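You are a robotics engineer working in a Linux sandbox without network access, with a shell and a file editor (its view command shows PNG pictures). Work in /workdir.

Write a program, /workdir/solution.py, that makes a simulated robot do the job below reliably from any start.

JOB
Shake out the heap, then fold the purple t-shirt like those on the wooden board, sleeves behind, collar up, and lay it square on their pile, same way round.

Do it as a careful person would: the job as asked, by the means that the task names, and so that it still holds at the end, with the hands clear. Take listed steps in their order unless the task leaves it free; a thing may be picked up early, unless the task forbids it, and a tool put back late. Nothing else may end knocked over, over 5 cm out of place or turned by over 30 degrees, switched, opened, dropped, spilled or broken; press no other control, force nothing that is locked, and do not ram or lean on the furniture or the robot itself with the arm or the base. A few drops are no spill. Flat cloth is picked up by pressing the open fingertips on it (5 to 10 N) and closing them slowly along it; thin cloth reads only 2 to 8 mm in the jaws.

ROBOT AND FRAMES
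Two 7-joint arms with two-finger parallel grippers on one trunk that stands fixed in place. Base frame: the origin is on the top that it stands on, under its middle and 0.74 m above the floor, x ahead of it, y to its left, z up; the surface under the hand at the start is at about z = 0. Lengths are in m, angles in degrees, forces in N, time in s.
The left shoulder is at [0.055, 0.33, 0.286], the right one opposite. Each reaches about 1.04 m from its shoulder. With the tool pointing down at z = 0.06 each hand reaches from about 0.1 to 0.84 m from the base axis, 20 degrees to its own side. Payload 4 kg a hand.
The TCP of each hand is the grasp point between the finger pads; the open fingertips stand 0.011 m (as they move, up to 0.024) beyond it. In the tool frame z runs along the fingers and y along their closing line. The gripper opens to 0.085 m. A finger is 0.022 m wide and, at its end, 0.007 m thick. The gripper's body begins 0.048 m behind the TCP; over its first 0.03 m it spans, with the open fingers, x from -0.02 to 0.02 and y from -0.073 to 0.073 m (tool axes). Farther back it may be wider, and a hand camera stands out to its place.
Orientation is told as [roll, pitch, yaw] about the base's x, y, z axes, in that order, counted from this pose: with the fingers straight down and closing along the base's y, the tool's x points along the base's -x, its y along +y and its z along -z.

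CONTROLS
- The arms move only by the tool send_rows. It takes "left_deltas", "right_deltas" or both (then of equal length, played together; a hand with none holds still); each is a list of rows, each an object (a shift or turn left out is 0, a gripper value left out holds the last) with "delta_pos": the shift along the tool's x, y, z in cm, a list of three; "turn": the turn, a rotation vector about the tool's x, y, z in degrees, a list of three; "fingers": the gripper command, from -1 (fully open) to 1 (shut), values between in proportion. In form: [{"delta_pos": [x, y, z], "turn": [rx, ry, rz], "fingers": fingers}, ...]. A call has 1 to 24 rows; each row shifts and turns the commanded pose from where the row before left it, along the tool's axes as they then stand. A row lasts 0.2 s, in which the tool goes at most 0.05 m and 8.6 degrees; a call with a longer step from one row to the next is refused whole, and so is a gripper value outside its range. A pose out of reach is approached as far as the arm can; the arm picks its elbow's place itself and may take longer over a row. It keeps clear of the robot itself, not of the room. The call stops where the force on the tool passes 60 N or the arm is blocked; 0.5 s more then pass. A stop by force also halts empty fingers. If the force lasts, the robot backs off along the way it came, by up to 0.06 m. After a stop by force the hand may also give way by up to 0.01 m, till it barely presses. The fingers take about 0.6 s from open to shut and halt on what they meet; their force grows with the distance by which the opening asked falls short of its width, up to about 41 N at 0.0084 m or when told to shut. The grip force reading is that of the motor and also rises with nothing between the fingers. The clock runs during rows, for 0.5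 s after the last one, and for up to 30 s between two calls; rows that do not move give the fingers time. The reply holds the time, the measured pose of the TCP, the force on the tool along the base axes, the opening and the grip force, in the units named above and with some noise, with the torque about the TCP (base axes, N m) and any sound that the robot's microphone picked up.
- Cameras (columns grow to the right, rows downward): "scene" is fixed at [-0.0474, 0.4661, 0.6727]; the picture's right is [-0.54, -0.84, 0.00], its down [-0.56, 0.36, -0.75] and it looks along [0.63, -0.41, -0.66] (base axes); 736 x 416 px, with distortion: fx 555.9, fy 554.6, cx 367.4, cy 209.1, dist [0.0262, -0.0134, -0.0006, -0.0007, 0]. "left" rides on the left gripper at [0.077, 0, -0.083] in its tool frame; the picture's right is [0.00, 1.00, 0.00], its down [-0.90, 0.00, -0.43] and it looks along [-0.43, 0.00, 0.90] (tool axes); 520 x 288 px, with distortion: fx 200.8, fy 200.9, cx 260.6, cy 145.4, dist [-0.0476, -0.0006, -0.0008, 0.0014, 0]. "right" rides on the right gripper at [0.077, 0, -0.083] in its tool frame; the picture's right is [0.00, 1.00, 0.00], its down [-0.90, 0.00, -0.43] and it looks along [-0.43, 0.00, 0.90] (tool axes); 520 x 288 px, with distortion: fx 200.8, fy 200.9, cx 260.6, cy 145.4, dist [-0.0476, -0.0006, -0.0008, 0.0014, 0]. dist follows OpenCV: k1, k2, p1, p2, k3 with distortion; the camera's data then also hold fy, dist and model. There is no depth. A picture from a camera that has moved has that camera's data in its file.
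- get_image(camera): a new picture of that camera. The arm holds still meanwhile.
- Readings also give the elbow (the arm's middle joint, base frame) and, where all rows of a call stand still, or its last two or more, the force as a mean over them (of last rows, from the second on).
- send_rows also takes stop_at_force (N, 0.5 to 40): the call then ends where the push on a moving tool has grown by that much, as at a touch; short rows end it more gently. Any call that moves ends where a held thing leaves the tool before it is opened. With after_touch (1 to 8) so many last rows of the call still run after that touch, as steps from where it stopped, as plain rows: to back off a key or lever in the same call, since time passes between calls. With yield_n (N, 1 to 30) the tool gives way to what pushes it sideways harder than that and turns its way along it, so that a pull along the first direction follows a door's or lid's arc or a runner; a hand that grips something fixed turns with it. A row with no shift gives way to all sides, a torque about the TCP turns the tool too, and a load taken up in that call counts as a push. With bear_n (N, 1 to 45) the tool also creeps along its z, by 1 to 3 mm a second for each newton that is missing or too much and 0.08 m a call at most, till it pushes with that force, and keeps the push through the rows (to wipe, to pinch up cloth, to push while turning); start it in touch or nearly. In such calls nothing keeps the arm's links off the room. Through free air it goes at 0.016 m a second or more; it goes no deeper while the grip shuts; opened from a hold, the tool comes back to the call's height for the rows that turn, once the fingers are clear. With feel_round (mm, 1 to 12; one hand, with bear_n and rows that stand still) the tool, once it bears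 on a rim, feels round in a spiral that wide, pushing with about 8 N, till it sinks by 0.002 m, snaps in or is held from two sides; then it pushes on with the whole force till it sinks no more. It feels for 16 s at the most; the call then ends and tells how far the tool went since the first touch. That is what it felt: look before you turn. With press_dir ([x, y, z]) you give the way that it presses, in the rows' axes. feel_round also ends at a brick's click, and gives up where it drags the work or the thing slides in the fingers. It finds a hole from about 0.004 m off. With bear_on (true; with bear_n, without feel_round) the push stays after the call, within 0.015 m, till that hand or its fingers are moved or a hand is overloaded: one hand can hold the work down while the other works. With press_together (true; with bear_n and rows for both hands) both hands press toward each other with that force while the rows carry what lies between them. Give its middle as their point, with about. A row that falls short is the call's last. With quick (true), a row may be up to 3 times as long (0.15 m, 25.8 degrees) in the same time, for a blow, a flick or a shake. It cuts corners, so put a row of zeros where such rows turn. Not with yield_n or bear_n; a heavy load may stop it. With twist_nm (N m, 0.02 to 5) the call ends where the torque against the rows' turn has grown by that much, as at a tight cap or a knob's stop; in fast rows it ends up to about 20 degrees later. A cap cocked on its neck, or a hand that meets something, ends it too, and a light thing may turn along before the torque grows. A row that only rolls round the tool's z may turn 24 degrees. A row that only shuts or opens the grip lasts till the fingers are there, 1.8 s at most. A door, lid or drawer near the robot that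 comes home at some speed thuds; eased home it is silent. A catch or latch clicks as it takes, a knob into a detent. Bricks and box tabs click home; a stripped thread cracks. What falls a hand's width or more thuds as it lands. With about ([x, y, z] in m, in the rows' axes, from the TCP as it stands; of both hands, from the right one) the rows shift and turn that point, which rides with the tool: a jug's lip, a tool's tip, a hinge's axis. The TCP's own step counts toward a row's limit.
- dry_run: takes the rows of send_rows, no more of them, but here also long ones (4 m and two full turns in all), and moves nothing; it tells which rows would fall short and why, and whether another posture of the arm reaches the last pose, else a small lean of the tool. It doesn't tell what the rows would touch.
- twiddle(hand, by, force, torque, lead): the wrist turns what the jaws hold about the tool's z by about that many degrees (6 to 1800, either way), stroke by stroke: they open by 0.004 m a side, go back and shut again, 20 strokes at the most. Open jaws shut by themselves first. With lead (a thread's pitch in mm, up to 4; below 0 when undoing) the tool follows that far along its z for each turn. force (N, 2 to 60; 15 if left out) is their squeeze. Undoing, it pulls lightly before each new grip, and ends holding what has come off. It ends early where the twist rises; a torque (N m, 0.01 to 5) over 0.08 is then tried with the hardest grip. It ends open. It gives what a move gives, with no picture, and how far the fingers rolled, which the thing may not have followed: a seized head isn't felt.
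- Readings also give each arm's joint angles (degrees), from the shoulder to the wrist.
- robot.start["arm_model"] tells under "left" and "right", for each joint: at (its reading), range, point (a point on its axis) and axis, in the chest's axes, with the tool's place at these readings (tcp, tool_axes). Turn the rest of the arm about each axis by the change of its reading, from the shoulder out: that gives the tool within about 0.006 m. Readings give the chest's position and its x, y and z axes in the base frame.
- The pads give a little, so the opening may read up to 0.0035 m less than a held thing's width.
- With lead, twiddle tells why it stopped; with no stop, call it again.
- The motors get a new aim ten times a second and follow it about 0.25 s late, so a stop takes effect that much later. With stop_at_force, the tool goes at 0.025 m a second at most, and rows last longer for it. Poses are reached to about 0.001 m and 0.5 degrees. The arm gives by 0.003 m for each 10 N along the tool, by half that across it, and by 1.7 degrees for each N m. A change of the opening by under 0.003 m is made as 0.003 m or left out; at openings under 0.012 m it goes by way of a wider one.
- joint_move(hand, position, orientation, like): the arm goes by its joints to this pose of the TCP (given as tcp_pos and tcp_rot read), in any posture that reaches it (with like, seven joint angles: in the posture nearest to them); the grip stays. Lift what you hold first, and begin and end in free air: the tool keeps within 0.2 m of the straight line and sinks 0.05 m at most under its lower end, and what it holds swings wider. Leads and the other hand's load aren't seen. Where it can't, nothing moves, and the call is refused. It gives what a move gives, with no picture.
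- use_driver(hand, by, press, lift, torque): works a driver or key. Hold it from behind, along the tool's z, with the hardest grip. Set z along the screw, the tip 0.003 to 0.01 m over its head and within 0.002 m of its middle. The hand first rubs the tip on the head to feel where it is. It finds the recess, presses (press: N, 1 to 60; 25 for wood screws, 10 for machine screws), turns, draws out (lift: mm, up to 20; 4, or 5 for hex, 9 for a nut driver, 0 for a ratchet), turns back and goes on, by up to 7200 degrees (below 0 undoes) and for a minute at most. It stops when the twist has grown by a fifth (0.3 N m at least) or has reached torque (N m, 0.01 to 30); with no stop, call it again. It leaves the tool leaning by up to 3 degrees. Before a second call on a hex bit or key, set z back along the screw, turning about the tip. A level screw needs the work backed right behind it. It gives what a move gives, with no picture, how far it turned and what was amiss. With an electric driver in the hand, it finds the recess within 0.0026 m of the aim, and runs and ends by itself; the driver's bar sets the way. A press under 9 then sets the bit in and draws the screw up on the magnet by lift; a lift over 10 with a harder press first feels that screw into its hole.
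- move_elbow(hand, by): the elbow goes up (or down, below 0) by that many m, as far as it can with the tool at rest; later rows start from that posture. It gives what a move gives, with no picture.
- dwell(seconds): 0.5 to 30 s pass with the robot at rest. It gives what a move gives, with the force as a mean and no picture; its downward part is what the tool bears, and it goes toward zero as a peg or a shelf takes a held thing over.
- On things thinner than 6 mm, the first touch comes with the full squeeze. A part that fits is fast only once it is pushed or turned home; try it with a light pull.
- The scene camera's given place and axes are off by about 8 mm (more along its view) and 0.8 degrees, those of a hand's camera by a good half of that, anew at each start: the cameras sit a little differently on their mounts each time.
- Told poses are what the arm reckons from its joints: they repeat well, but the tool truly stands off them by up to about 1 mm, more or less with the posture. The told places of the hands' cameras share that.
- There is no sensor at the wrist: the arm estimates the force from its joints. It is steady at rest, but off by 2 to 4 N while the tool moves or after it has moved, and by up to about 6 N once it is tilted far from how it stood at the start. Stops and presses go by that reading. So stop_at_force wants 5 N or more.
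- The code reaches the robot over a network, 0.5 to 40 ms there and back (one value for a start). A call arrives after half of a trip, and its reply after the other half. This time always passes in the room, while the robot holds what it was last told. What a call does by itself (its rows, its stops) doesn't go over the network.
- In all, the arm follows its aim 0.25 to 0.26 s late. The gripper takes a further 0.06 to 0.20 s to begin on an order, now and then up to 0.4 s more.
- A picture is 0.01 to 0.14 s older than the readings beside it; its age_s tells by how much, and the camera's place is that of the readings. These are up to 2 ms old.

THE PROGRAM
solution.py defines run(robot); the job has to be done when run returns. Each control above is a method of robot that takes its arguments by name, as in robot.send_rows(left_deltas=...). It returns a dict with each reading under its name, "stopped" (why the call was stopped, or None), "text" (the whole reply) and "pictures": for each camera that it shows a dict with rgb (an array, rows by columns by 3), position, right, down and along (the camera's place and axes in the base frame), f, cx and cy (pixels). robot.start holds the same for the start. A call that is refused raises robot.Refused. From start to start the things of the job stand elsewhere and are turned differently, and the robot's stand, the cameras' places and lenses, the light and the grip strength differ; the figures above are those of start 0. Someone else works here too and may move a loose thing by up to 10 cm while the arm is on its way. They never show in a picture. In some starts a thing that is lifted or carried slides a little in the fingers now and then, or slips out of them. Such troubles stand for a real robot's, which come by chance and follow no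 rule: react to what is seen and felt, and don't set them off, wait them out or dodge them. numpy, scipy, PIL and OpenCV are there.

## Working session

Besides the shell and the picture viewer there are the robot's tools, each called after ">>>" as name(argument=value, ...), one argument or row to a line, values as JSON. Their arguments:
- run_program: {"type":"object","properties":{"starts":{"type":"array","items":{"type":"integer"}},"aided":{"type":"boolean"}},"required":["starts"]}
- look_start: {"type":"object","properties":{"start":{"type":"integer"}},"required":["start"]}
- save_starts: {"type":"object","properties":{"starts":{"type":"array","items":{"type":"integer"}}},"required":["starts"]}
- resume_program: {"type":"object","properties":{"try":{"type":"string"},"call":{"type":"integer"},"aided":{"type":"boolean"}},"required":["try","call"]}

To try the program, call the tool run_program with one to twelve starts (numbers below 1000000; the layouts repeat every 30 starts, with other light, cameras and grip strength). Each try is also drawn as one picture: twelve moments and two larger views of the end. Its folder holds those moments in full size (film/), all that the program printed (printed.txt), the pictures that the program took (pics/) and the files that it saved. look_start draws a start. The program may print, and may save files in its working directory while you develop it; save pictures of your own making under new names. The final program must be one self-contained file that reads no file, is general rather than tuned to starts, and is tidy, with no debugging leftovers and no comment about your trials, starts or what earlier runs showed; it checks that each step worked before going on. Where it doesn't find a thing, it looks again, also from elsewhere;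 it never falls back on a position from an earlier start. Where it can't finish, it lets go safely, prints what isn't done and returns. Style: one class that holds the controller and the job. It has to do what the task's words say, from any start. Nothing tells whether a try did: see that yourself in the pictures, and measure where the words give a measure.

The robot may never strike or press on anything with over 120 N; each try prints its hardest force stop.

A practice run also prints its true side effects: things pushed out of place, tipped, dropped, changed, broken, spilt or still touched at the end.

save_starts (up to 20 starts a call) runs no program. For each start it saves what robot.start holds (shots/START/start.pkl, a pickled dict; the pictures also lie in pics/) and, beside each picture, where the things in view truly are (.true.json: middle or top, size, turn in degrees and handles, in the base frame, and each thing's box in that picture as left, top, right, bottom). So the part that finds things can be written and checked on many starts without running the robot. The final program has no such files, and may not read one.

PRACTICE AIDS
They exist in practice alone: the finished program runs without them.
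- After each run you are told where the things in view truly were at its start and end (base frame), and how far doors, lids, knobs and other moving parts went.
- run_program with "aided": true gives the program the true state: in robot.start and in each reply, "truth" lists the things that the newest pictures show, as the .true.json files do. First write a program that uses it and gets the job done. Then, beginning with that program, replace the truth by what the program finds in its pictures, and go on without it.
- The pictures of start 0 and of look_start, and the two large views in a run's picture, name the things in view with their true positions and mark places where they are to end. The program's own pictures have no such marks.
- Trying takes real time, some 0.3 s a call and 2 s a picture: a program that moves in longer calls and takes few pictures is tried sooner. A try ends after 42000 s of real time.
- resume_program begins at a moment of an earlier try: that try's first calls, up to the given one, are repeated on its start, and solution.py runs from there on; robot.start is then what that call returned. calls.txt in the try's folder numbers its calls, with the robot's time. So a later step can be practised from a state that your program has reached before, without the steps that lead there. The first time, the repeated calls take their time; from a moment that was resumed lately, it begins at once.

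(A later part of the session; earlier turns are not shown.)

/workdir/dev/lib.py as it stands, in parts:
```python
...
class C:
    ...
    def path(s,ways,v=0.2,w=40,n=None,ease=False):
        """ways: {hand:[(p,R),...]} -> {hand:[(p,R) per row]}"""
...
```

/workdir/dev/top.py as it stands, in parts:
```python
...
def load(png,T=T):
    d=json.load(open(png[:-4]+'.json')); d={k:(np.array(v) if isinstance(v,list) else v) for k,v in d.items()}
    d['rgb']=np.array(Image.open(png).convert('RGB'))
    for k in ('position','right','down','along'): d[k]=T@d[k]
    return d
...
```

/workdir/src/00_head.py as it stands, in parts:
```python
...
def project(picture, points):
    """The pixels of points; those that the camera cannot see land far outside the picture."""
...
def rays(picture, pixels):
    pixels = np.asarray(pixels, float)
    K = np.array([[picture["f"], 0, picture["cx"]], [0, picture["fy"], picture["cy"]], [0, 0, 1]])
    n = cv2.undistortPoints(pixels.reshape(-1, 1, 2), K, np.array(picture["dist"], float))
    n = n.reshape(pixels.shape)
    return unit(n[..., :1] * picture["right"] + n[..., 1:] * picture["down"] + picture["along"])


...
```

```bash
cd /workdir && for f in dev/b.sh dev/dbg.py dev/j.py dev/e11.py dev/e12.py dev/fake.py dev/f.sh dev/postov.py dev/body.py dev/k1.py dev/top.py dev/see.py dev/geo.py dev/mont.py; do echo "=== $f"; cat $f; done
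```

```text
=== dev/b.sh
#!/bin/bash
# b.sh            -> final solution ; b.sh dev/eN.py -> dev build
cd /workdir
if [ $# -eq 0 ]; then cat src/*.py > solution.py; else cat src/[0-8]*.py dev/dbg.py "$@" > solution.py; fi
python3 -c "import ast;ast.parse(open('solution.py').read())"
=== dev/dbg.py


# ---- dev harness
FAKE=bool(__import__('os').environ.get('FAKE'))
import time as _time, json as _json, pickle as _pickle
np.set_printoptions(precision=3,suppress=True,linewidth=200)
_ARM={'arm_model': {'left': {'at': [-94.68, -24.51, -62.26, 112.91, -21.89, 79.83, -141.24], 'range': [[-175.0, 175.0], [-126.0, 126.0], [-175.0, 175.0], [2.0, 145.0], [-175.0, 175.0], [-117.0, 117.0], [-175.0, 175.0]], 'point': [[0.06, 0.33, -0.1283], [0.0546, 0.3296, 0.0], [0.0554, 0.2421, 0.1915], [0.0659, 0.1502, 0.3806], [0.2293, 0.2738, 0.3415], [0.3107, 0.339, 0.3228], [0.3108, 0.3389, 0.1553]], 'axis': [[0.0, 0.0, -1.0], [-0.9967, -0.0816, 0.0], [0.0338, -0.4134, 0.9099], [-0.5297, 0.7646, 0.3671], [0.7675, 0.6163, -0.1763], [-0.6261, 0.7798, 0.0002], [0.0001, 0.0003, -1.0]], 'slides': [False, False, False, False, False, False, False], 'tcp': [0.3108, 0.3389, 0.0133], 'tool_axes': [[-1.0, -0.0001, -0.0001], [-0.0001, 1.0, 0.0003], [0.0001, 0.0003, -1.0]]}, 'right': {'at': [51.75, 26.92, 0.88, 74.52, -0.41, 78.53, 129.1], 'range': [[-175.0, 175.0], [-126.0, 126.0], [-175.0, 175.0], [2.0, 145.0], [-175.0, 175.0], [-117.0, 117.0], [-175.0, 175.0]], 'point': [[0.06, -0.33, -0.1283], [0.0642, -0.3333, 0.0], [0.1282, -0.2625, 0.1876], [0.1822, -0.1837, 0.3752], [0.3061, -0.0211, 0.3338], [0.3715, 0.0595, 0.3127], [0.3714, 0.0597, 0.1453]], 'axis': [[0.0, 0.0, 1.0], [-0.7853, 0.6191, 0.0], [-0.2803, -0.3556, -0.8916], [-0.7768, 0.6297, -0.0069], [-0.6183, -0.7605, 0.1984], [-0.7759, 0.6308, 0.0001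], [-0.0002, -0.0004, 1.0]], 'slides': [False, False, False, False, False, False, False], 'tcp': [0.3714, 0.0598, 0.0032], 'tool_axes': [[-1.0, 0.0003, -0.0002], [0.0003, 1.0, 0.0004], [0.0002, 0.0004, -1.0]]}}, 'chest axes': [[1.0, -0.0002, 0.0], [0.0002, 1.0, 0.0], [0.0, 0.0, 1.0]], 'chest position': [0.0, -0.0, 0.286]}
class Rob:
    def __init__(s,r,n0=0):
        s.r=r; s.Refused=r.Refused; s.start=dict(r.start); s.n=n0; s.t0=_time.time(); s.job=None; s.truth=r.start.get('truth'); s.quiet=False
        if 'arm_model' not in s.start or s.start['time_s']>0: s.start.update(_ARM)
    def __getattr__(s,name):
        def f(**kw):
            L=getattr(s.r,name)(**kw); s.n+=1; j=s.job; T=j.to_table if j else np.eye(3)
            if name=='get_image':
                s.truth=L.get('truth') or s.truth; msg=''
                for t in L.get('truth') or []:
                    if 'own_corners' in t: msg=f"own {(np.array(t['own_corners'])@T.T).round(3).tolist()} neck {(T@t['neck']).round(3)} open {t['lies_open']}"
                print(f"#{s.n} pic {kw['camera']}",msg); return L
            hs=[h for h in HANDS if h+'_deltas' in kw or kw.get('hand')==h]
            ex=' '.join(l for l in L['text'].split('\n') if 'reach' in l or 'sound' in l or 'heard' in l)
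            if not s.quiet or ex or L['stopped']: print(f"#{s.n} t{L['time_s']} rt{_time.time()-s.t0:.0f} {name[:4]}",*[f"{h[0]}{T@L[h+'_tcp_pos']} q{np.round(L[h+'_joint angles']).astype(int).tolist()} Fz{L[h+'_wrist_force'][2]} w{L[h+'_grip_width']}" for h in hs],L['stopped'] or '',ex)
            return L
        return f
class Dev(ShirtFolder):
    def __init__(s,robot,walls=None,n0=0):
        s.fixed=walls; r=Rob(robot,n0); super().__init__(r); r.job=s
    def find_corner(s):
        if s.fixed is not None: return turn(45*UP),np.array(s.fixed)
        T,w=super().find_corner(); print('walls',w,azimuth(T[:,0])); return T,w
    def plan(s,*a,**k):
        t=_time.process_time(); s.verdict=(9,0,0)
        try: return super().plan(*a,**k)
        finally: print('  plan flaw %.2f cost %.0f tries %d'%s.verdict,f'in {_time.process_time()-t:.1f}s')
    def sim(s,h,q,poses):
        q=q[None]
        for p,R in poses:
            for _ in range(2):
                tip,tool,_,J=s.forward(h,q); e=np.hstack([p-tip,np.radians(turn_of(R@tool.transpose(0,2,1)))])
                q=q+np.degrees(np.linalg.pinv(J[0].T)@e[0])
        return q[0]
    def send(s,rows,*a,**k):
        pred={}
        for h,r in rows.items():
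            kn=[s.aim[h]]+list(r); pred[h]=s.sim(h,s.joints(h),[(a_[0]+(b[0]-a_[0])*t,turn(turn_of(b[1]@a_[1].T)*t)@a_[1]) for a_,b in zip(kn,kn[1:]) for t in (.25,.5,.75,1)])
        ok=super().send(rows,*a,**k)
        for h in rows:
            d=s.joints(h)-pred[h]
            if np.abs(d).max()>3: print('  ctrl off',h,d.round())
        return ok
    def refine(s,Q,t,slip=12.):
        r=super().refine(Q,t,slip)
        if slip<12: print('  mended %.2f'%r[2])
        return r
    def play(s,*a,**k):
        super().play(*a,**k)
        d=np.hstack([s.joints(h) for h in HANDS])-s.last_knot
        if np.abs(d).max()>4: print('  posture off',d.round())
    def true(s):
        t=[t for t in s.robot.truth if 'own_corners' in t][0]
        return np.array(t['own_corners'])@s.to_table.T,s.to_table@t['neck'],s.to_table@t['centre']
V=lambda *a:np.array(a,float)

import sys as _sys, traceback as _tb, os as _os
def run(robot):
    if not _os.environ.get('FAKE'): _sys.stdout=open('log.txt','w',buffering=1)
    try: exp(robot)
    except Exception as e:
        print(''.join(_tb.format_exception(e)[-4:])); _sys.__stdout__.write('ERR %r\n'%e)
_LAY={0.311:0,0.3567:1,0.2557:2,0.2924:3,0.2492:4,0.3289:5,0.4042:6,0.307:7,0.2041:8,0.2354:9,0.2643:10,0.2322:11,0.3621:12,0.2457:13,0.2537:14,0.2822:15,0.2154:16,0.2437:17,0.3123:18,0.2339:19}
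def layout(robot): return _LAY[min(_LAY,key=lambda k:abs(k-robot.start['left_tcp_pos'][0]))]
_PILES={0:(-.323,-.239,-115),1:(-.23,-.138,-120),2:(-.381,-.341,-141),5:(-.264,-.25,-141),6:(-.229,-.127,-124),7:(-.307,-.239,-128),8:(-.381,-.271,-125),9:(-.398,-.305,-144),10:(-.334,-.318,-122),17:(-.392,-.324,-134),3:(-.42,-.35,-147)}
def pile_of(L):
    x,y,a=_PILES[L]; return turn(45*UP)@V(x,y,.047),a+135.
def why(c):
    fl,fa=c.flaws; k=fl.argmax(); n=(fa.shape[1]-70)//2
    names=['p']*3+['R']*6+['rwall']*19+['lwall']*19+['post']*19+['table']*18+['self']*10+['lim']*7+['nat']*2+['q6']+['floor']*19+['up']+['sing']*3+['q4']
    names=['L'+x for x in names]+['R'+x for x in names]+['arms']*19+['col']*30+['brush']*20+['span']
    o=np.argsort(-np.abs(fa[k]))[:4]; return f'knot {k}/{len(fl)} '+' '.join(f'{names[i]}{i-names.index(names[i])}:{fa[k,i]:.1f}' for i in o)
=== dev/j.py
class Job(Dev):
    def survey(s):
        r=super().survey(); s.snap(); return r
    def snap(s):
        if not FAKE: s.picture('scene')
    def shake(s,*a,**k):
        super().shake(*a,**k); s.snap()
    def plan(s,*a,**k):
        try: super().plan(*a,**k)
        except Setback: print(why(s)); raise
        if _os.environ.get('V'):
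            for i in np.cumsum(s.route[2])-1: print('     ',s.route[0][i].round().astype(int))
    def look_for_end(s,hand,way):
        if FAKE:
            try: super().look_for_end(hand,way)
            except AttributeError: pass
            return (V(.09,.31,0),toward(155)) if way[1]>0 else (s.bay(.2,.1,0),toward(200))
        r=super().look_for_end(hand,way); print('END',r[0],azimuth(r[1])); return r
=== dev/e11.py
def edge(shape,p,way,band=.015):
    d=shape.line-p; return p+way*(d@way)[np.abs(d@left_of(way))<band].max()
def square_end(shape,mid,up,depth):
    a,b=(edge(shape,mid+s*.13*left_of(up),-up) for s in (1,-1)); up=-left_of(unit(a-b)); o=(a+b)/2
    l,r=(edge(shape,o+depth*up,s*left_of(up)) for s in (1,-1))
    return at((l+r)/2-depth*up,0),up,np.linalg.norm(l-r)
class J(Job):
    def lane(s,x,z,half,slack=25,lean=None,shift=.003):
        y=min(s.walls[1]-.295,.27); lean=np.interp(z,[.2,.7],[0,50]) if lean is None else lean
        return {h:s.holding((x,y+k*half,z),90,shift,slack,lean,0) for h,k in zip(HANDS,(1,-1))}
    def release(s,way,opening=.025):
        s.let_go(HANDS,opening)
        s.move({h:[(s.aim[h][0]+.02*way+.005*UP,s.aim[h][1]),(s.aim[h][0]+.02*way+.08*UP,s.aim[h][1])] for h in HANDS},.15)
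    def take(self, spots, then, meanwhile=None, opening=0.05, spin=10.0):
        stages=[{**(meanwhile or {}),**{hand: Goal(at(p, z), down(ridge), 0.001, spin, 1, 30, 0.0, free) for hand,(p,ridge) in spots.items()}} for z,free in ((0.09,True),(0.02,False))]
        self.plan(stages+then,tuple(spots)); self.play(2,openings=dict.fromkeys(spots,opening)); self.pinch(spots,opening,0.001)
def hemlay(c,hem):
    spots=c.by_side([(p-.02*w,azimuth(w)+90) for p,w in hem]); h=np.linalg.norm(spots['left'][0]-spots['right'][0])/2
    far=c.walls[0]-.045; near=.1
    c.take(spots,[c.spread(.26,1.8*h,.4,.04),c.lane(.25,.73,h,45,shift=.01),c.lane(far,.66,h,45),c.lane(far-.09,.54,h,45),c.lane(far,.40,h,45),c.lane(near+.07,.09,h),c.lane(near,.02,h)],spin=20)
    c.play(2); c.shake(HANDS,.035*X+.015*UP,2); c.play(3,speed=.22,ease=.4); c.snap(); c.play(speed=.22,ease=.4); c.release(-X*.3)
def halve(c,o,u,w,under=.285):
    h=w/2-.016; spots={hand:(o+under*u+k*h*left_of(u),azimuth(u)+90) for hand,k in zip(HANDS,(1,-1))}
    far=c.walls[0]-.03; near=.1
    c.take(spots,[c.lane(.33,.2,h),c.lane(.33,.44,h),c.lane(far,.39,h),c.lane(far-.05,.33,h),c.lane(near+.07,.075,h),c.lane(near,.02,h)],spin=5)
    c.play(2); c.shake(HANDS,.02*X+.01*UP,2); c.play(1,speed=.15,ease=.4); c.snap(); c.play(speed=.18,ease=.4); c.release(-X*.3)
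def sides(c,o,u,under=.285):
    v=left_of(u); a,b=o+.143*v+(under-.018)*u,o+.143*v+.025*u; span=np.linalg.norm(a-b)
    print('ridge',a,b,span)
    x0=.38; yr=min(c.walls[1]-.12,.42)
    path=[(-.07,.25),(-.07,.55),(-.07,.49),(-.18,.38),(-.295,.27),(-.17,.19),(-.06,.10),(0,.02)]
    st=[{h:c.holding((x0-k*span,yr+dy,z),0,.002,20 if z>.05 else 10,20*(z>.3),45) for h,k in zip(HANDS,(1,0))} for dy,z in path]
    c.take({'right':(a,azimuth(u)),'left':(b,azimuth(u))},st,spin=5)
    c.play(1,speed=.15); c.snap(); c.play(1,speed=.2); c.snap()
    c.play(3,speed=.15,ease=.4); c.snap(); c.play(speed=.15,ease=.4); c.snap(); c.release(Y)
def walls_of(robot):
    if FAKE: return None
    return WALLS
WALLS=(.545,.635)
def exp(robot):
    c=J(robot,walls_of(robot),32)
    if FAKE: c.survey(); hem=[(c.bay(.2,s*.235,0),toward(225-45*s)) for s in (1,-1)]
    else: hem=next(filter(None,(c.find_hem(c.shape(c.picture(h))) for h in HANDS)))
    hemlay(c,hem); sh=c.survey(); y=min(c.walls[1]-.295,.27)
    R=[(V(.08,y,0),X,.47)] if FAKE else [square_end(s,V(.1,y,0),X,.27) for s in sh]; print('HEM',R)
    halve(c,*R[0]); sh=c.survey()
    R=[(V(.08,y,0),X,.47)] if FAKE else [square_end(s,V(.1,y,0),X,.04) for s in sh]; print('FOLD',R,[c.find_collar(s) for s in sh])
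    sides(c,*R[0][:2]); c.survey()
=== dev/e12.py
def exp(robot):
    c=Job(robot)
    def look(h,place,target):
        c.go({h:Goal(*looking(place,V(*target),UP),.03,20,20,8,0.,True)},openings={h:.085}); c.picture(h)
    look('left',(.15,.35,.75),(-.08,-.08,.78))
    look('left',(-.42,.28,.82),(-.08,-.08,.74))
    look('left',(-.48,.0,.8),(-.08,-.08,.74))
    look('left',(-.42,.12,.35),(0,0,.12))
=== dev/fake.py
# kinematics-only stand-in to check motion plans
import sys,pickle; sys.path.insert(0,'/workdir/dev')
from lib import *
class Fake:
    class Refused(Exception): pass
    def __init__(s,i=0,q=None):
        s.start=pickle.load(open(f'/workdir/shots/{i}/start.pkl','rb')); s.L=dict(s.start); s.arm={h:Arm(h) for h in HANDS}
        s.start['truth']=json.load(open(f'/workdir/shots/{i}/pics/000_left.true.json'))['things']
        if q:
            for h in q: s.set(h,np.array(q[h],float))
            s.start.update(s.L)
        s.cmd={h:(np.array(s.L[h+'_tcp_pos']),Rm(*s.L[h+'_tcp_rot'])) for h in HANDS}
    def set(s,h,q):
        t,R,_,_=s.arm[h].fk(q); s.L[h+'_tcp_pos']=list(t); s.L[h+'_tcp_rot']=list(rpy(R)); s.L[h+'_joint angles']=list(q)
    def send_rows(s,left_deltas=None,right_deltas=None,**kw):
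        s.L=dict(s.L); s.L['text']=''
        for h,rows in (('left',left_deltas),('right',right_deltas)):
            if not rows: continue
            p,R=s.cmd[h]; q=s.L[h+'_joint angles']
            for r in rows:
                k=3 if kw.get('quick') else 1
                assert np.linalg.norm(r['delta_pos'])<=5*k and np.linalg.norm(r['turn'])<=8.6*k,r
                p=p+R@np.array(r['delta_pos'])/100; R=R@Rot.from_rotvec(np.radians(r['turn'])).as_matrix()
                q,ok=s.arm[h].ik(p,R,q)
                if not ok: s.L['text']='out of reach'; p,R=s.arm[h].fk(q)[:2]; break
            s.cmd[h]=(p,R); s.set(h,q)
        s.L['time_s']=round(s.L['time_s']+.5+.2*len(left_deltas or right_deltas),1)
        return s.L
    def joint_move(s,hand,position,orientation,like=None):
        q,ok=s.arm[hand].ik(np.array(position),Rm(*orientation),like,200)
        s.L=dict(s.L); s.set(hand,q); s.cmd[hand]=s.arm[hand].fk(q)[:2]; return s.L
    def move_elbow(s,**k): return s.L
    def dwell(s,seconds): return s.L
    def get_image(s,camera): return s.start
if __name__=='__main__':
    import os; os.environ['FAKE']='1'
    g={}; exec(open('/workdir/solution.py').read(),g); g['run'](Fake(int(sys.argv[1]),eval(sys.argv[2]) if len(sys.argv)>2 else None))
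=== dev/f.sh
#!/bin/bash
# f.sh L... : fake-run solution.py, summary
export OMP_NUM_THREADS=1 OPENBLAS_NUM_THREADS=1; cd /workdir
one(){ echo "L$1 $(python3 dev/fake.py $1 2>&1 | grep -E "plan f|knot|ERR|off|mend|NOTE|Error" | grep -v '^ *File' | cut -c1-110 | tr '\n' ';' | sed 's/  plan flaw//g;s/ cost / c/g;s/ tries / n/g;s/ in / /g')"; }
export -f one; printf '%s\n' "$@" | xargs -P2 -I{} bash -c 'one {}'
=== dev/postov.py
import sys; sys.path.insert(0,'dev')
from top import *
ims=[]
for f in sys.argv[1:]:
    p=load(f); im=cv2.resize(p['rgb'],None,fx=1.5,fy=1.5,interpolation=cv2.INTER_CUBIC)
    for (x,y),col in (((0,0),(255,0,0)),((-.06,-.06),(0,255,0))):
        for z in np.arange(0,1.21,.1):
            u,v=(project(p,np.array([x,y,z]))*1.5).astype(int); cv2.circle(im,(u,v),2,col,-1)
            if x==0: cv2.putText(im,'%.1f'%z,(u+8,v+12),0,.4,(255,255,0))
    ims.append(im)
Image.fromarray(np.vstack([np.hstack(ims[i:i+2]) for i in range(0,len(ims),2)])).save('pics/m.png')
=== dev/body.py
import sys,re,glob,pickle,os
sys.path.insert(0,'dev'); os.environ['FAKE']='1'
exec(''.join(open(f).read() for f in sorted(glob.glob('src/[0-8]*.py'))))
np.set_printoptions(precision=3,suppress=True,linewidth=200)
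class R: start=pickle.load(open('shots/0/start.pkl','rb'))
c=ShirtFolder(R)
if __name__=='__main__':
  rows=[]
  for f in sorted(glob.glob('runs/*/log.txt')):
    for l in open(f):
        for h,q in re.findall(r' ([lr])\[[^\]]*\] q(\[.*?\])',l):
            hand={'l':'left','r':'right'}[h]; q=np.array(eval(q),float)
            tip,tool,P,J=c.forward(hand,q[None]); P=P[0]; tip=tip[0]
            segs=[(P[1],P[3]),(P[3],P[5]),(P[5],tip)]
            d=[]
            for a,b in segs:
                s=np.linspace(a,b,30); dd=np.hypot(np.hypot(s[:,0],s[:,1]),below(.89,s[:,2])); d.append((dd.min().round(3),s[dd.argmin(),2].round(2)))
            bad=hand+' hand out' in l
            rows.append((min(d)[0],bad,f[5:16],l.split()[0],h,q.astype(int).tolist(),d,P[3],P[5],tip))
  for r in rows:
    if r[1]: print('BAD',*[str(x).replace('np.float64','') for x in r[2:]])
  for r in sorted([r for r in rows if not r[1]],key=lambda r:r[0])[:8]: print('ok',*[str(x).replace('np.float64','') for x in r[2:]])
=== dev/k1.py
def exp(robot):
    c=Dev(robot); L=layout(robot); pc,pa=pile_of(L); u=toward(pa); v=toward(pa+90)
    X1=c.walls[0]-.07; X0=X1-.33; Yh=min(c.walls[1]-.14,.33)
    print('pile',pc,pa)
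    G=lambda p,az,sh=.04,h=.5,t=60:Goal(V(*p),down(az),sh,t,t,t,h)
    for route in _os.environ.get('ROUTE','RL'):
        st=[{'left':Goal(V(X0,Yh,.1),down(90),.001,8,1,20,0,True),'right':Goal(V(X1,Yh,.1),down(90),.001,8,1,20,0,True)},
            {'left':Goal(V(X0,Yh,.0),down(90),.001,8,1,20),'right':Goal(V(X1,Yh,0),down(90),.001,8,1,20)},
            {'left':G((X0,Yh-.1,.3),90,.01),'right':G((X1,Yh-.1,.3),90,.01)}]
        if route=='R':
            W=[((.08,.2,.6),(.38,.08,.6),70),((.12,.12,.85),(.25,-.15,.75),30),((.12,-.03,.98),(.22,-.3,.82),20),((.06,-.15,.98),(.2,-.42,.85),30),((-.1,-.17,.93),(.16,-.35,.82),60)]
        else:
            W=[((.0,.2,.6),(.33,.2,.6),90),((-.12,.13,.8),(.18,.2,.88),100),((-.3,.06,.9),(0,.15,.98),110),((-.42,-.05,.9),(-.14,.08,.98),120),((-.42,-.22,.85),(-.14,-.1,.95),110)]
        st+=[{'left':G(l,a),'right':G(r,a)} for l,r,a in W]
        def over(y,z,sh,t): return {h:G(pc+u*s*.165+v*y+UP*z,pa+90,sh,max(z,.01),t) for h,s in zip(HANDS,(-1,1))}
        st+=[over(.08,.52,.01,60),over(-.05,.39,.002,50),over(-.14,.29,.002,40),over(.0,.16,.002,30),over(.14,.02,.001,15)]
        try: legs=c.plan(st,HANDS)
        except Setback: print(route,'FAIL',why(c)); continue
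        print(route,'ok',why(c))
        if _os.environ.get('V'):
            for l in legs: print(l[-1].round())
=== dev/top.py
import sys,json,numpy as np,cv2
from PIL import Image
g={}; exec(open('/workdir/src/00_head.py').read(),g); globals().update(g)
T=turn(45*UP)
def load(png,T=T):
    d=json.load(open(png[:-4]+'.json')); d={k:(np.array(v) if isinstance(v,list) else v) for k,v in d.items()}
    d['rgb']=np.array(Image.open(png).convert('RGB'))
    for k in ('position','right','down','along'): d[k]=T@d[k]
    return d
def top(c,z=.004,x=(-.15,.56),y=(-.2,.6),res=.0015,grid=True):
    xs=np.arange(x[0],x[1],res); ys=np.arange(y[1],y[0],-res); A,B=np.meshgrid(xs,ys)
    uv=project(c,np.stack([A,B,A*0+z],-1)).astype(np.float32)
    im=cv2.remap(c['rgb'],uv[...,0],uv[...,1],cv2.INTER_CUBIC)
    if grid:
        for a in np.arange(-1,1,.1):
            i=int(round((a-x[0])/res)); j=int(round((y[1]-a)/res))
            if 0<=i<im.shape[1]: im[::3,i]=(0,255,255); cv2.putText(im,'%.1f'%a,(i+2,12),0,.4,(255,255,0))
            if 0<=j<im.shape[0]: im[j,::3]=(0,255,255); cv2.putText(im,'%.1f'%a,(2,j-2),0,.4,(255,255,0))
    return im
if __name__=='__main__':
    import os
    kw=eval('dict(%s)'%os.environ.get('K','')); n=int(os.environ.get('C',3))
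    ims=[top(load(f),**kw) for f in sys.argv[1:]]
    for im,f in zip(ims,sys.argv[1:]): cv2.putText(im,f.split('/')[-3][4:]+' '+f.split('/')[-1][:-4],(30,im.shape[0]-6),0,.45,(255,255,255))
    ims+=[ims[0]*0]*(-len(ims)%min(n,len(ims)))
    Image.fromarray(np.vstack([np.hstack(ims[i:i+n]) for i in range(0,len(ims),n)])).save('/workdir/pics/t.png')
=== dev/see.py
# see.py pngs... : draw outline + features -> pics/t.png
import sys,os; sys.path.insert(0,'/workdir/dev')
from top import *
import glob
src=''.join(open(f).read() for f in sorted(glob.glob('/workdir/src/[0-8]*.py'))); exec(src,g); globals().update(g)
WALLS={0:(.495,.585),7:(.495,.585),11:(.495,.585),18:(.495,.585),1:(.495,.685),6:(.495,.685),12:(.495,.685),5:(.545,.635),10:(.545,.535),15:(.545,.535),14:(.545,.485)}
for k in (2,3,4,13): WALLS[k]=(.545,.435)
for k in (8,9,16,17,19): WALLS[k]=(.495,.485)
def job(f):
    c=ShirtFolder.__new__(ShirtFolder); n=[x for x in f.split('/') if 'start' in x or x.isdigit()][0].split('start')[-1]
    c.walls=np.array(WALLS.get(int(n)%30,(.495,.585))); return c
if __name__=='__main__':
    kw=dict(x=(-.15,.56),y=(-.2,.6),res=.002); kw.update(eval('dict(%s)'%os.environ.get('K',''))); n=int(os.environ.get('C',4)); ims=[]
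    for f in sys.argv[1:]:
        c=job(f); p=load(f); im=top(p,**kw); s=c.shape(p)
        px=lambda q:(int((q[0]-kw['x'][0])/kw['res']),int((kw['y'][1]-q[1])/kw['res']))
        txt=f.split('/')[-3][4:].replace('start','s')+' '+f.split('/')[-1][:-4]
        if s:
            for q,ok in zip(s.line[::3],s.plain[::3]): cv2.circle(im,px(q),0,(0,255,0) if ok else (255,0,0))
            for q,o in c.find_hem(s) or []: cv2.line(im,px(q),px(q+o*.03),(255,0,0),2)
            q,o=c.find_tip(s); cv2.line(im,px(q),px(q+o*.03),(0,0,255),2)
            e,m,u=c.find_collar(s); txt+=' e%.1f'%(e*1000)
            for sg in (1,-1): cv2.polylines(im,[np.array([px(m+sg*x*left_of(u)+y*u) for x,y in TOP_EDGE.T])],False,(255,255,0))
        cv2.putText(im,txt,(30,im.shape[0]-6),0,.45,(255,255,255)); ims.append(im)
    ims+=[ims[0]*0]*(-len(ims)%min(n,len(ims)))
    Image.fromarray(np.vstack([np.hstack(ims[i:i+n]) for i in range(0,len(ims),n)])).save('/workdir/pics/t.png')
=== dev/geo.py
import numpy as np, json, pickle, cv2
from PIL import Image
def load(png):
    d=json.load(open(png[:-4]+'.json')); d={k:(np.array(v) if isinstance(v,list) else v) for k,v in d.items()}
    d['rgb']=np.array(Image.open(png).convert('RGB')); return d
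def project(c,P):
    P=np.asarray(P,float)-c['position']
    z=P@c['along']; x=P@c['right']/z; y=P@c['down']/z
    k1,k2,p1,p2,k3=c['dist']; r2=x*x+y*y
    g=1+k1*r2+k2*r2**2+k3*r2**3
    xd=x*g+2*p1*x*y+p2*(r2+2*x*x); yd=y*g+p1*(r2+2*y*y)+2*p2*x*y
    u=c['f']*xd+c['cx']; v=c['fy']*yd+c['cy']
    bad=(z<0.01)|(r2>(3.5 if c['f']<300 else 1))
    return np.stack([np.where(bad,-1e4,u),np.where(bad,-1e4,v)],-1)
def rays(c,uv):
    uv=np.asarray(uv,float); K=np.array([[c['f'],0,c['cx']],[0,c['fy'],c['cy']],[0,0,1]])
    n=cv2.undistortPointsIter(uv.reshape(-1,1,2),K,np.array(c['dist'],float),None,None,(3,30,1e-9)).reshape(uv.shape)
    return n[...,:1]*c['right']+n[...,1:]*c['down']+c['along']
def onplane(c,uv,z=0):
    d=rays(c,uv); t=(z-c['position'][2])/d[...,2]
    return c['position']+d*t[...,None]
def top(c,z=0,x=(-0.8,0.9),y=(-0.9,0.8),res=0.002):
    xs=np.arange(x[1],x[0],-res); ys=np.arange(y[1],y[0],-res)
    X,Y=np.meshgrid(xs,ys,indexing='ij')
    uv=project(c,np.stack([X,Y,np.full_like(X,z)],-1)).astype(np.float32)
    return cv2.remap(c['rgb'],uv[...,0],uv[...,1],cv2.INTER_LINEAR)
def grid(im,x=(-0.8,0.9),y=(-0.9,0.8),res=0.002,step=0.1):
    im=im.copy()
    for a in np.arange(np.ceil(x[0]/step)*step,x[1],step):
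        r=int(round((x[1]-a)/res)); 
        if 0<=r<im.shape[0]: im[r]=im[r]*0.6+np.array([0,100,100]); cv2.putText(im,'%.1f'%a,(2,r),0,0.4,(255,255,0))
    for a in np.arange(np.ceil(y[0]/step)*step,y[1],step):
        r=int(round((y[1]-a)/res)); 
        if 0<=r<im.shape[1]: im[:,r]=im[:,r]*0.6+np.array([0,100,100]); cv2.putText(im,'%.1f'%a,(r,12),0,0.4,(255,255,0))
    return im
=== dev/mont.py
import sys,glob
from PIL import Image, ImageDraw
def mont(files,out,cols=3,w=None):
    ims=[Image.open(f).convert('RGB') for f in files]
    w=w or max(i.width for i in ims)
    ims=[i.resize((w,int(i.height*w/i.width)),Image.LANCZOS) for i in ims]
    h=max(i.height for i in ims)
    W=Image.new('RGB',(w*cols,h*((len(ims)+cols-1)//cols)))
    d=ImageDraw.Draw(W)
    for j,(i,f) in enumerate(zip(ims,files)):
        W.paste(i,((j%cols)*w,(j//cols)*h)); d.text(((j%cols)*w+2,(j//cols)*h+2),f.split('/')[-1][:-4],fill=(255,255,0))
    W.save(out)
if __name__=='__main__':
    mont(sys.argv[3:],'/workdir/pics/m.png',int(sys.argv[1]),int(sys.argv[2]))
```

>>> run_program(
  starts=[1],
  aided=true,
)

```text
start 1: the program ran to its end; ended at 24 s after 10 calls; force stops 0; side effects: none; picture: runs/017_start1/film.png
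truly, at the start (base frame, m): daisy t-shirt middle [0.413, 0.259, 0.044], its own corners (two of the hem, then the upper outer ends) [[0.363, 0.18, 0.004], [0.405, 0.279, 0.002], [0.467, 0.118, 0.012], [0.324, 0.241, 0.001]], the middle of its top edge [0.506, 0.328, 0.004], 12% lying open
truly, at the end (base frame, m): daisy t-shirt middle [0.413, 0.259, 0.044], its own corners (two of the hem, then the upper outer ends) [[0.363, 0.18, 0.004], [0.405, 0.279, 0.002], [0.467, 0.118, 0.012], [0.324, 0.241, 0.001]], the middle of its top edge [0.506, 0.328, 0.004], 12% lying open
```

```bash
cd /workdir && cat runs/017_start1/log.txt; ls runs/017_start1/pics; python3 dev/postov.py $(ls runs/017_start1/pics/*left.png | tail -4)
```

```text
walls [0.498 0.694] 45.00000000000001
  plan flaw 0.60 cost 41 tries 1 in 0.2s
#1 t4.3 rt3 send l[-0.579  0.319  0.745] q[-52, -35, 31, 72, 32, 68, -98] Fz-2.0 w0.0853 r[0.217 0.306 0.265] q[51, 28, 2, 78, -4, 74, 123] Fz-2.6 w0.0853  
#2 t8.4 rt6 send l[0.084 0.241 0.73 ] q[-133, -82, -43, 89, 74, 96, -36] Fz-0.2 w0.0853 r[0.402 0.279 0.346] q[46, 18, 23, 78, -8, 76, 68] Fz-0.2 w0.0853  
#3 pic left own [[0.129, 0.384, 0.004], [0.089, 0.484, 0.002], [0.247, 0.414, 0.012], [0.059, 0.4, 0.001]] neck [0.126 0.59  0.004] open 0.12
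  plan flaw 0.60 cost 48 tries 1 in 0.2s
#4 t12.7 rt10 send l[-0.61   0.208  0.619] q[-72, -27, 32, 87, 46, 70, -59] Fz-0.3 w0.0853 r[0.337 0.301 0.338] q[51, 20, 19, 78, -6, 76, 69] Fz-1.8 w0.0853  
#5 t16.2 rt12 send l[-0.382  0.177  0.763] q[-70, 43, 103, 85, 71, 99, -80] Fz1.2 w0.0853 r[0.333 0.298 0.343] q[51, 19, 18, 78, -6, 76, 69] Fz-1.3 w0.0853  
#6 pic left own [[0.129, 0.384, 0.004], [0.089, 0.484, 0.002], [0.247, 0.414, 0.012], [0.059, 0.4, 0.001]] neck [0.126 0.59  0.004] open 0.12
  plan flaw 0.60 cost 26 tries 1 in 0.2s
#7 t20.3 rt15 send l[-0.375 -0.022  0.745] q[-125, 50, 93, 65, 58, 95, -68] Fz-1.2 w0.0853 r[0.244 0.296 0.336] q[59, 19, 15, 78, -5, 76, 73] Fz0.3 w0.0853  
#8 pic left own [[0.129, 0.384, 0.004], [0.089, 0.484, 0.002], [0.247, 0.414, 0.012], [0.059, 0.4, 0.001]] neck [0.126 0.59  0.004] open 0.12
  plan flaw 0.60 cost 16 tries 1 in 0.2s
#9 t24.3 rt19 send l[-0.341  0.095  0.264] q[-109, 68, 65, 106, 13, 90, -111] Fz-1.7 w0.0853 r[0.174 0.283 0.331] q[64, 19, 10, 79, -3, 76, 75] Fz-0.5 w0.0853  
#10 pic left own [[0.129, 0.384, 0.004], [0.089, 0.484, 0.002], [0.247, 0.414, 0.012], [0.059, 0.4, 0.001]] neck [0.126 0.59  0.004] open 0.12
000_left.json
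000_left.png
000_right.json
000_right.png
000_scene.json
000_scene.png
004_left.json
004_left.png
008_left.json
008_left.png
010_left.json
010_left.png
013_left.json
013_left.png
```

View /workdir/pics/m.png

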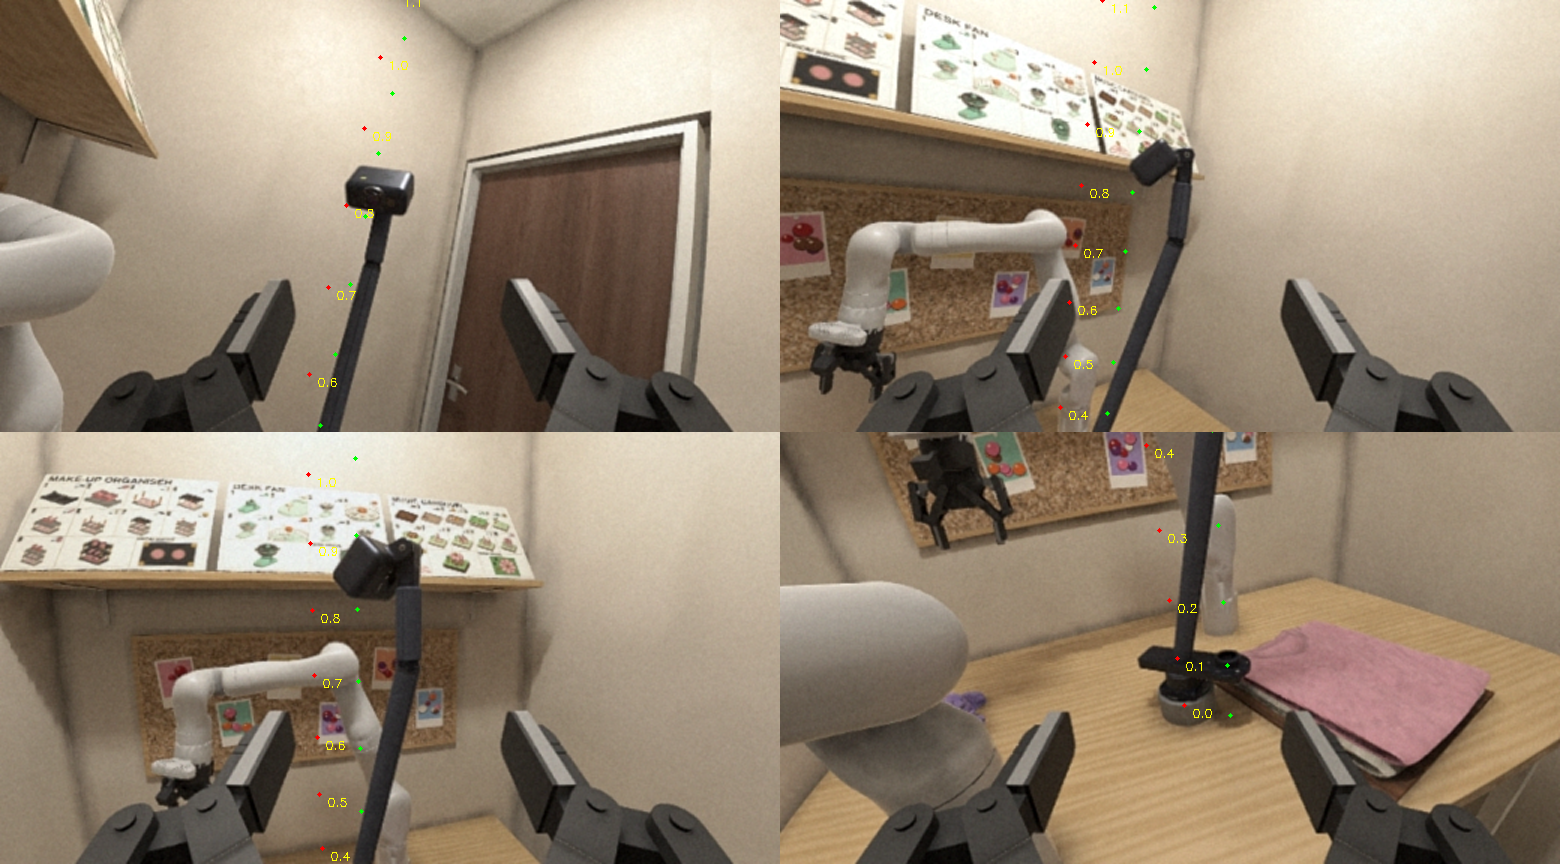

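View /workdir/runs/017_start1/film.png

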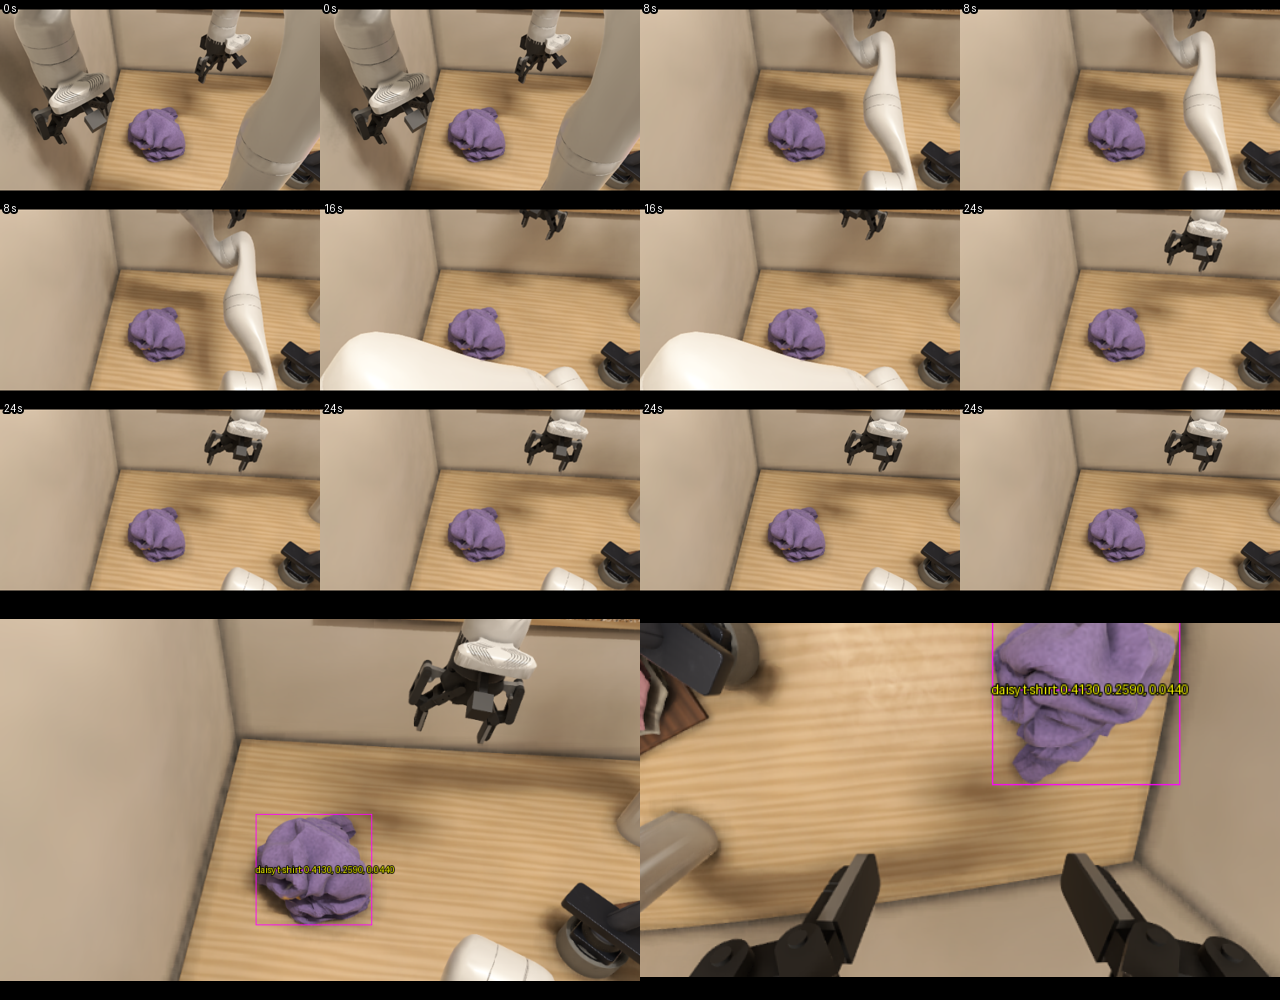

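```bash
cd /workdir && cat > /tmp/tri.py <<'E'
import sys; sys.path.insert(0,'dev')
from top import *
np.set_printoptions(precision=3,suppress=True)
P=[load(f'runs/017_start1/pics/{n}_left.png') for n in ('004','008','010','013')]
def tri(obs):
    A=np.zeros((3,3)); b=np.zeros(3)
    for i,uv in obs:
        d=rays(P[i],np.array(uv)/1.5); M=np.eye(3)-np.outer(d,d); A+=M; b+=M@P[i]['position']
    x=np.linalg.solve(A,b); return x,[ (project(P[i],x)*1.5-uv).round() for i,uv in obs]
print('knee',tri([(0,(372,264)),(1,(396,243)),(2,(407,236))]))
print('hinge',tri([(1,(405,157)),(2,(403,116))]))
print('head',tri([(0,(380,190)),(1,(374,163)),(2,(366,136))]))
for p in P: print(p['position'])
ims=[cv2.resize(P[i]['rgb'][y:y+90,x:x+90],None,fx=6,fy=6,interpolation=cv2.INTER_CUBIC) for i,(x,y) in enumerate([(210,95),(215,80),(205,55)])]
Image.fromarray(np.hstack(ims)).save('pics/m.png')
E
python3 /tmp/tri.py; cat shots/1/pics/000_scene.true.json | head -c 1500
```

```text
knee (array([-0.122, -0.113,  0.728]), [array([0., 2.]), array([-1., -1.]), array([ 1., -1.])])
hinge (array([-0.127, -0.105,  0.869]), [array([ 1., -1.]), array([-0.,  2.])])
head (array([-0.085, -0.073,  0.851]), [array([ 2., -1.]), array([-2., -0.]), array([3., 2.])])
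[0.15  0.331 0.75 ]
[-0.452  0.256  0.806]
[-0.476  0.003  0.791]
[-0.42   0.106  0.345]
{"time_s": 0.0, "things": [{"name": "daisy t-shirt", "centre": [0.413, 0.259, 0.044], "corners": [[0.392, 0.356, 0.062], [0.302, 0.231, 0.003], [0.491, 0.119, 0.007], [0.537, 0.303, 0.009]], "top_z": 0.144, "own_corners": [[0.363, 0.18, 0.004], [0.405, 0.279, 0.002], [0.467, 0.118, 0.012], [0.324, 0.241, 0.001]], "lies_open": 0.12, "neck": [0.506, 0.328, 0.004], "box": [294, 224, 427, 351]}]}
```

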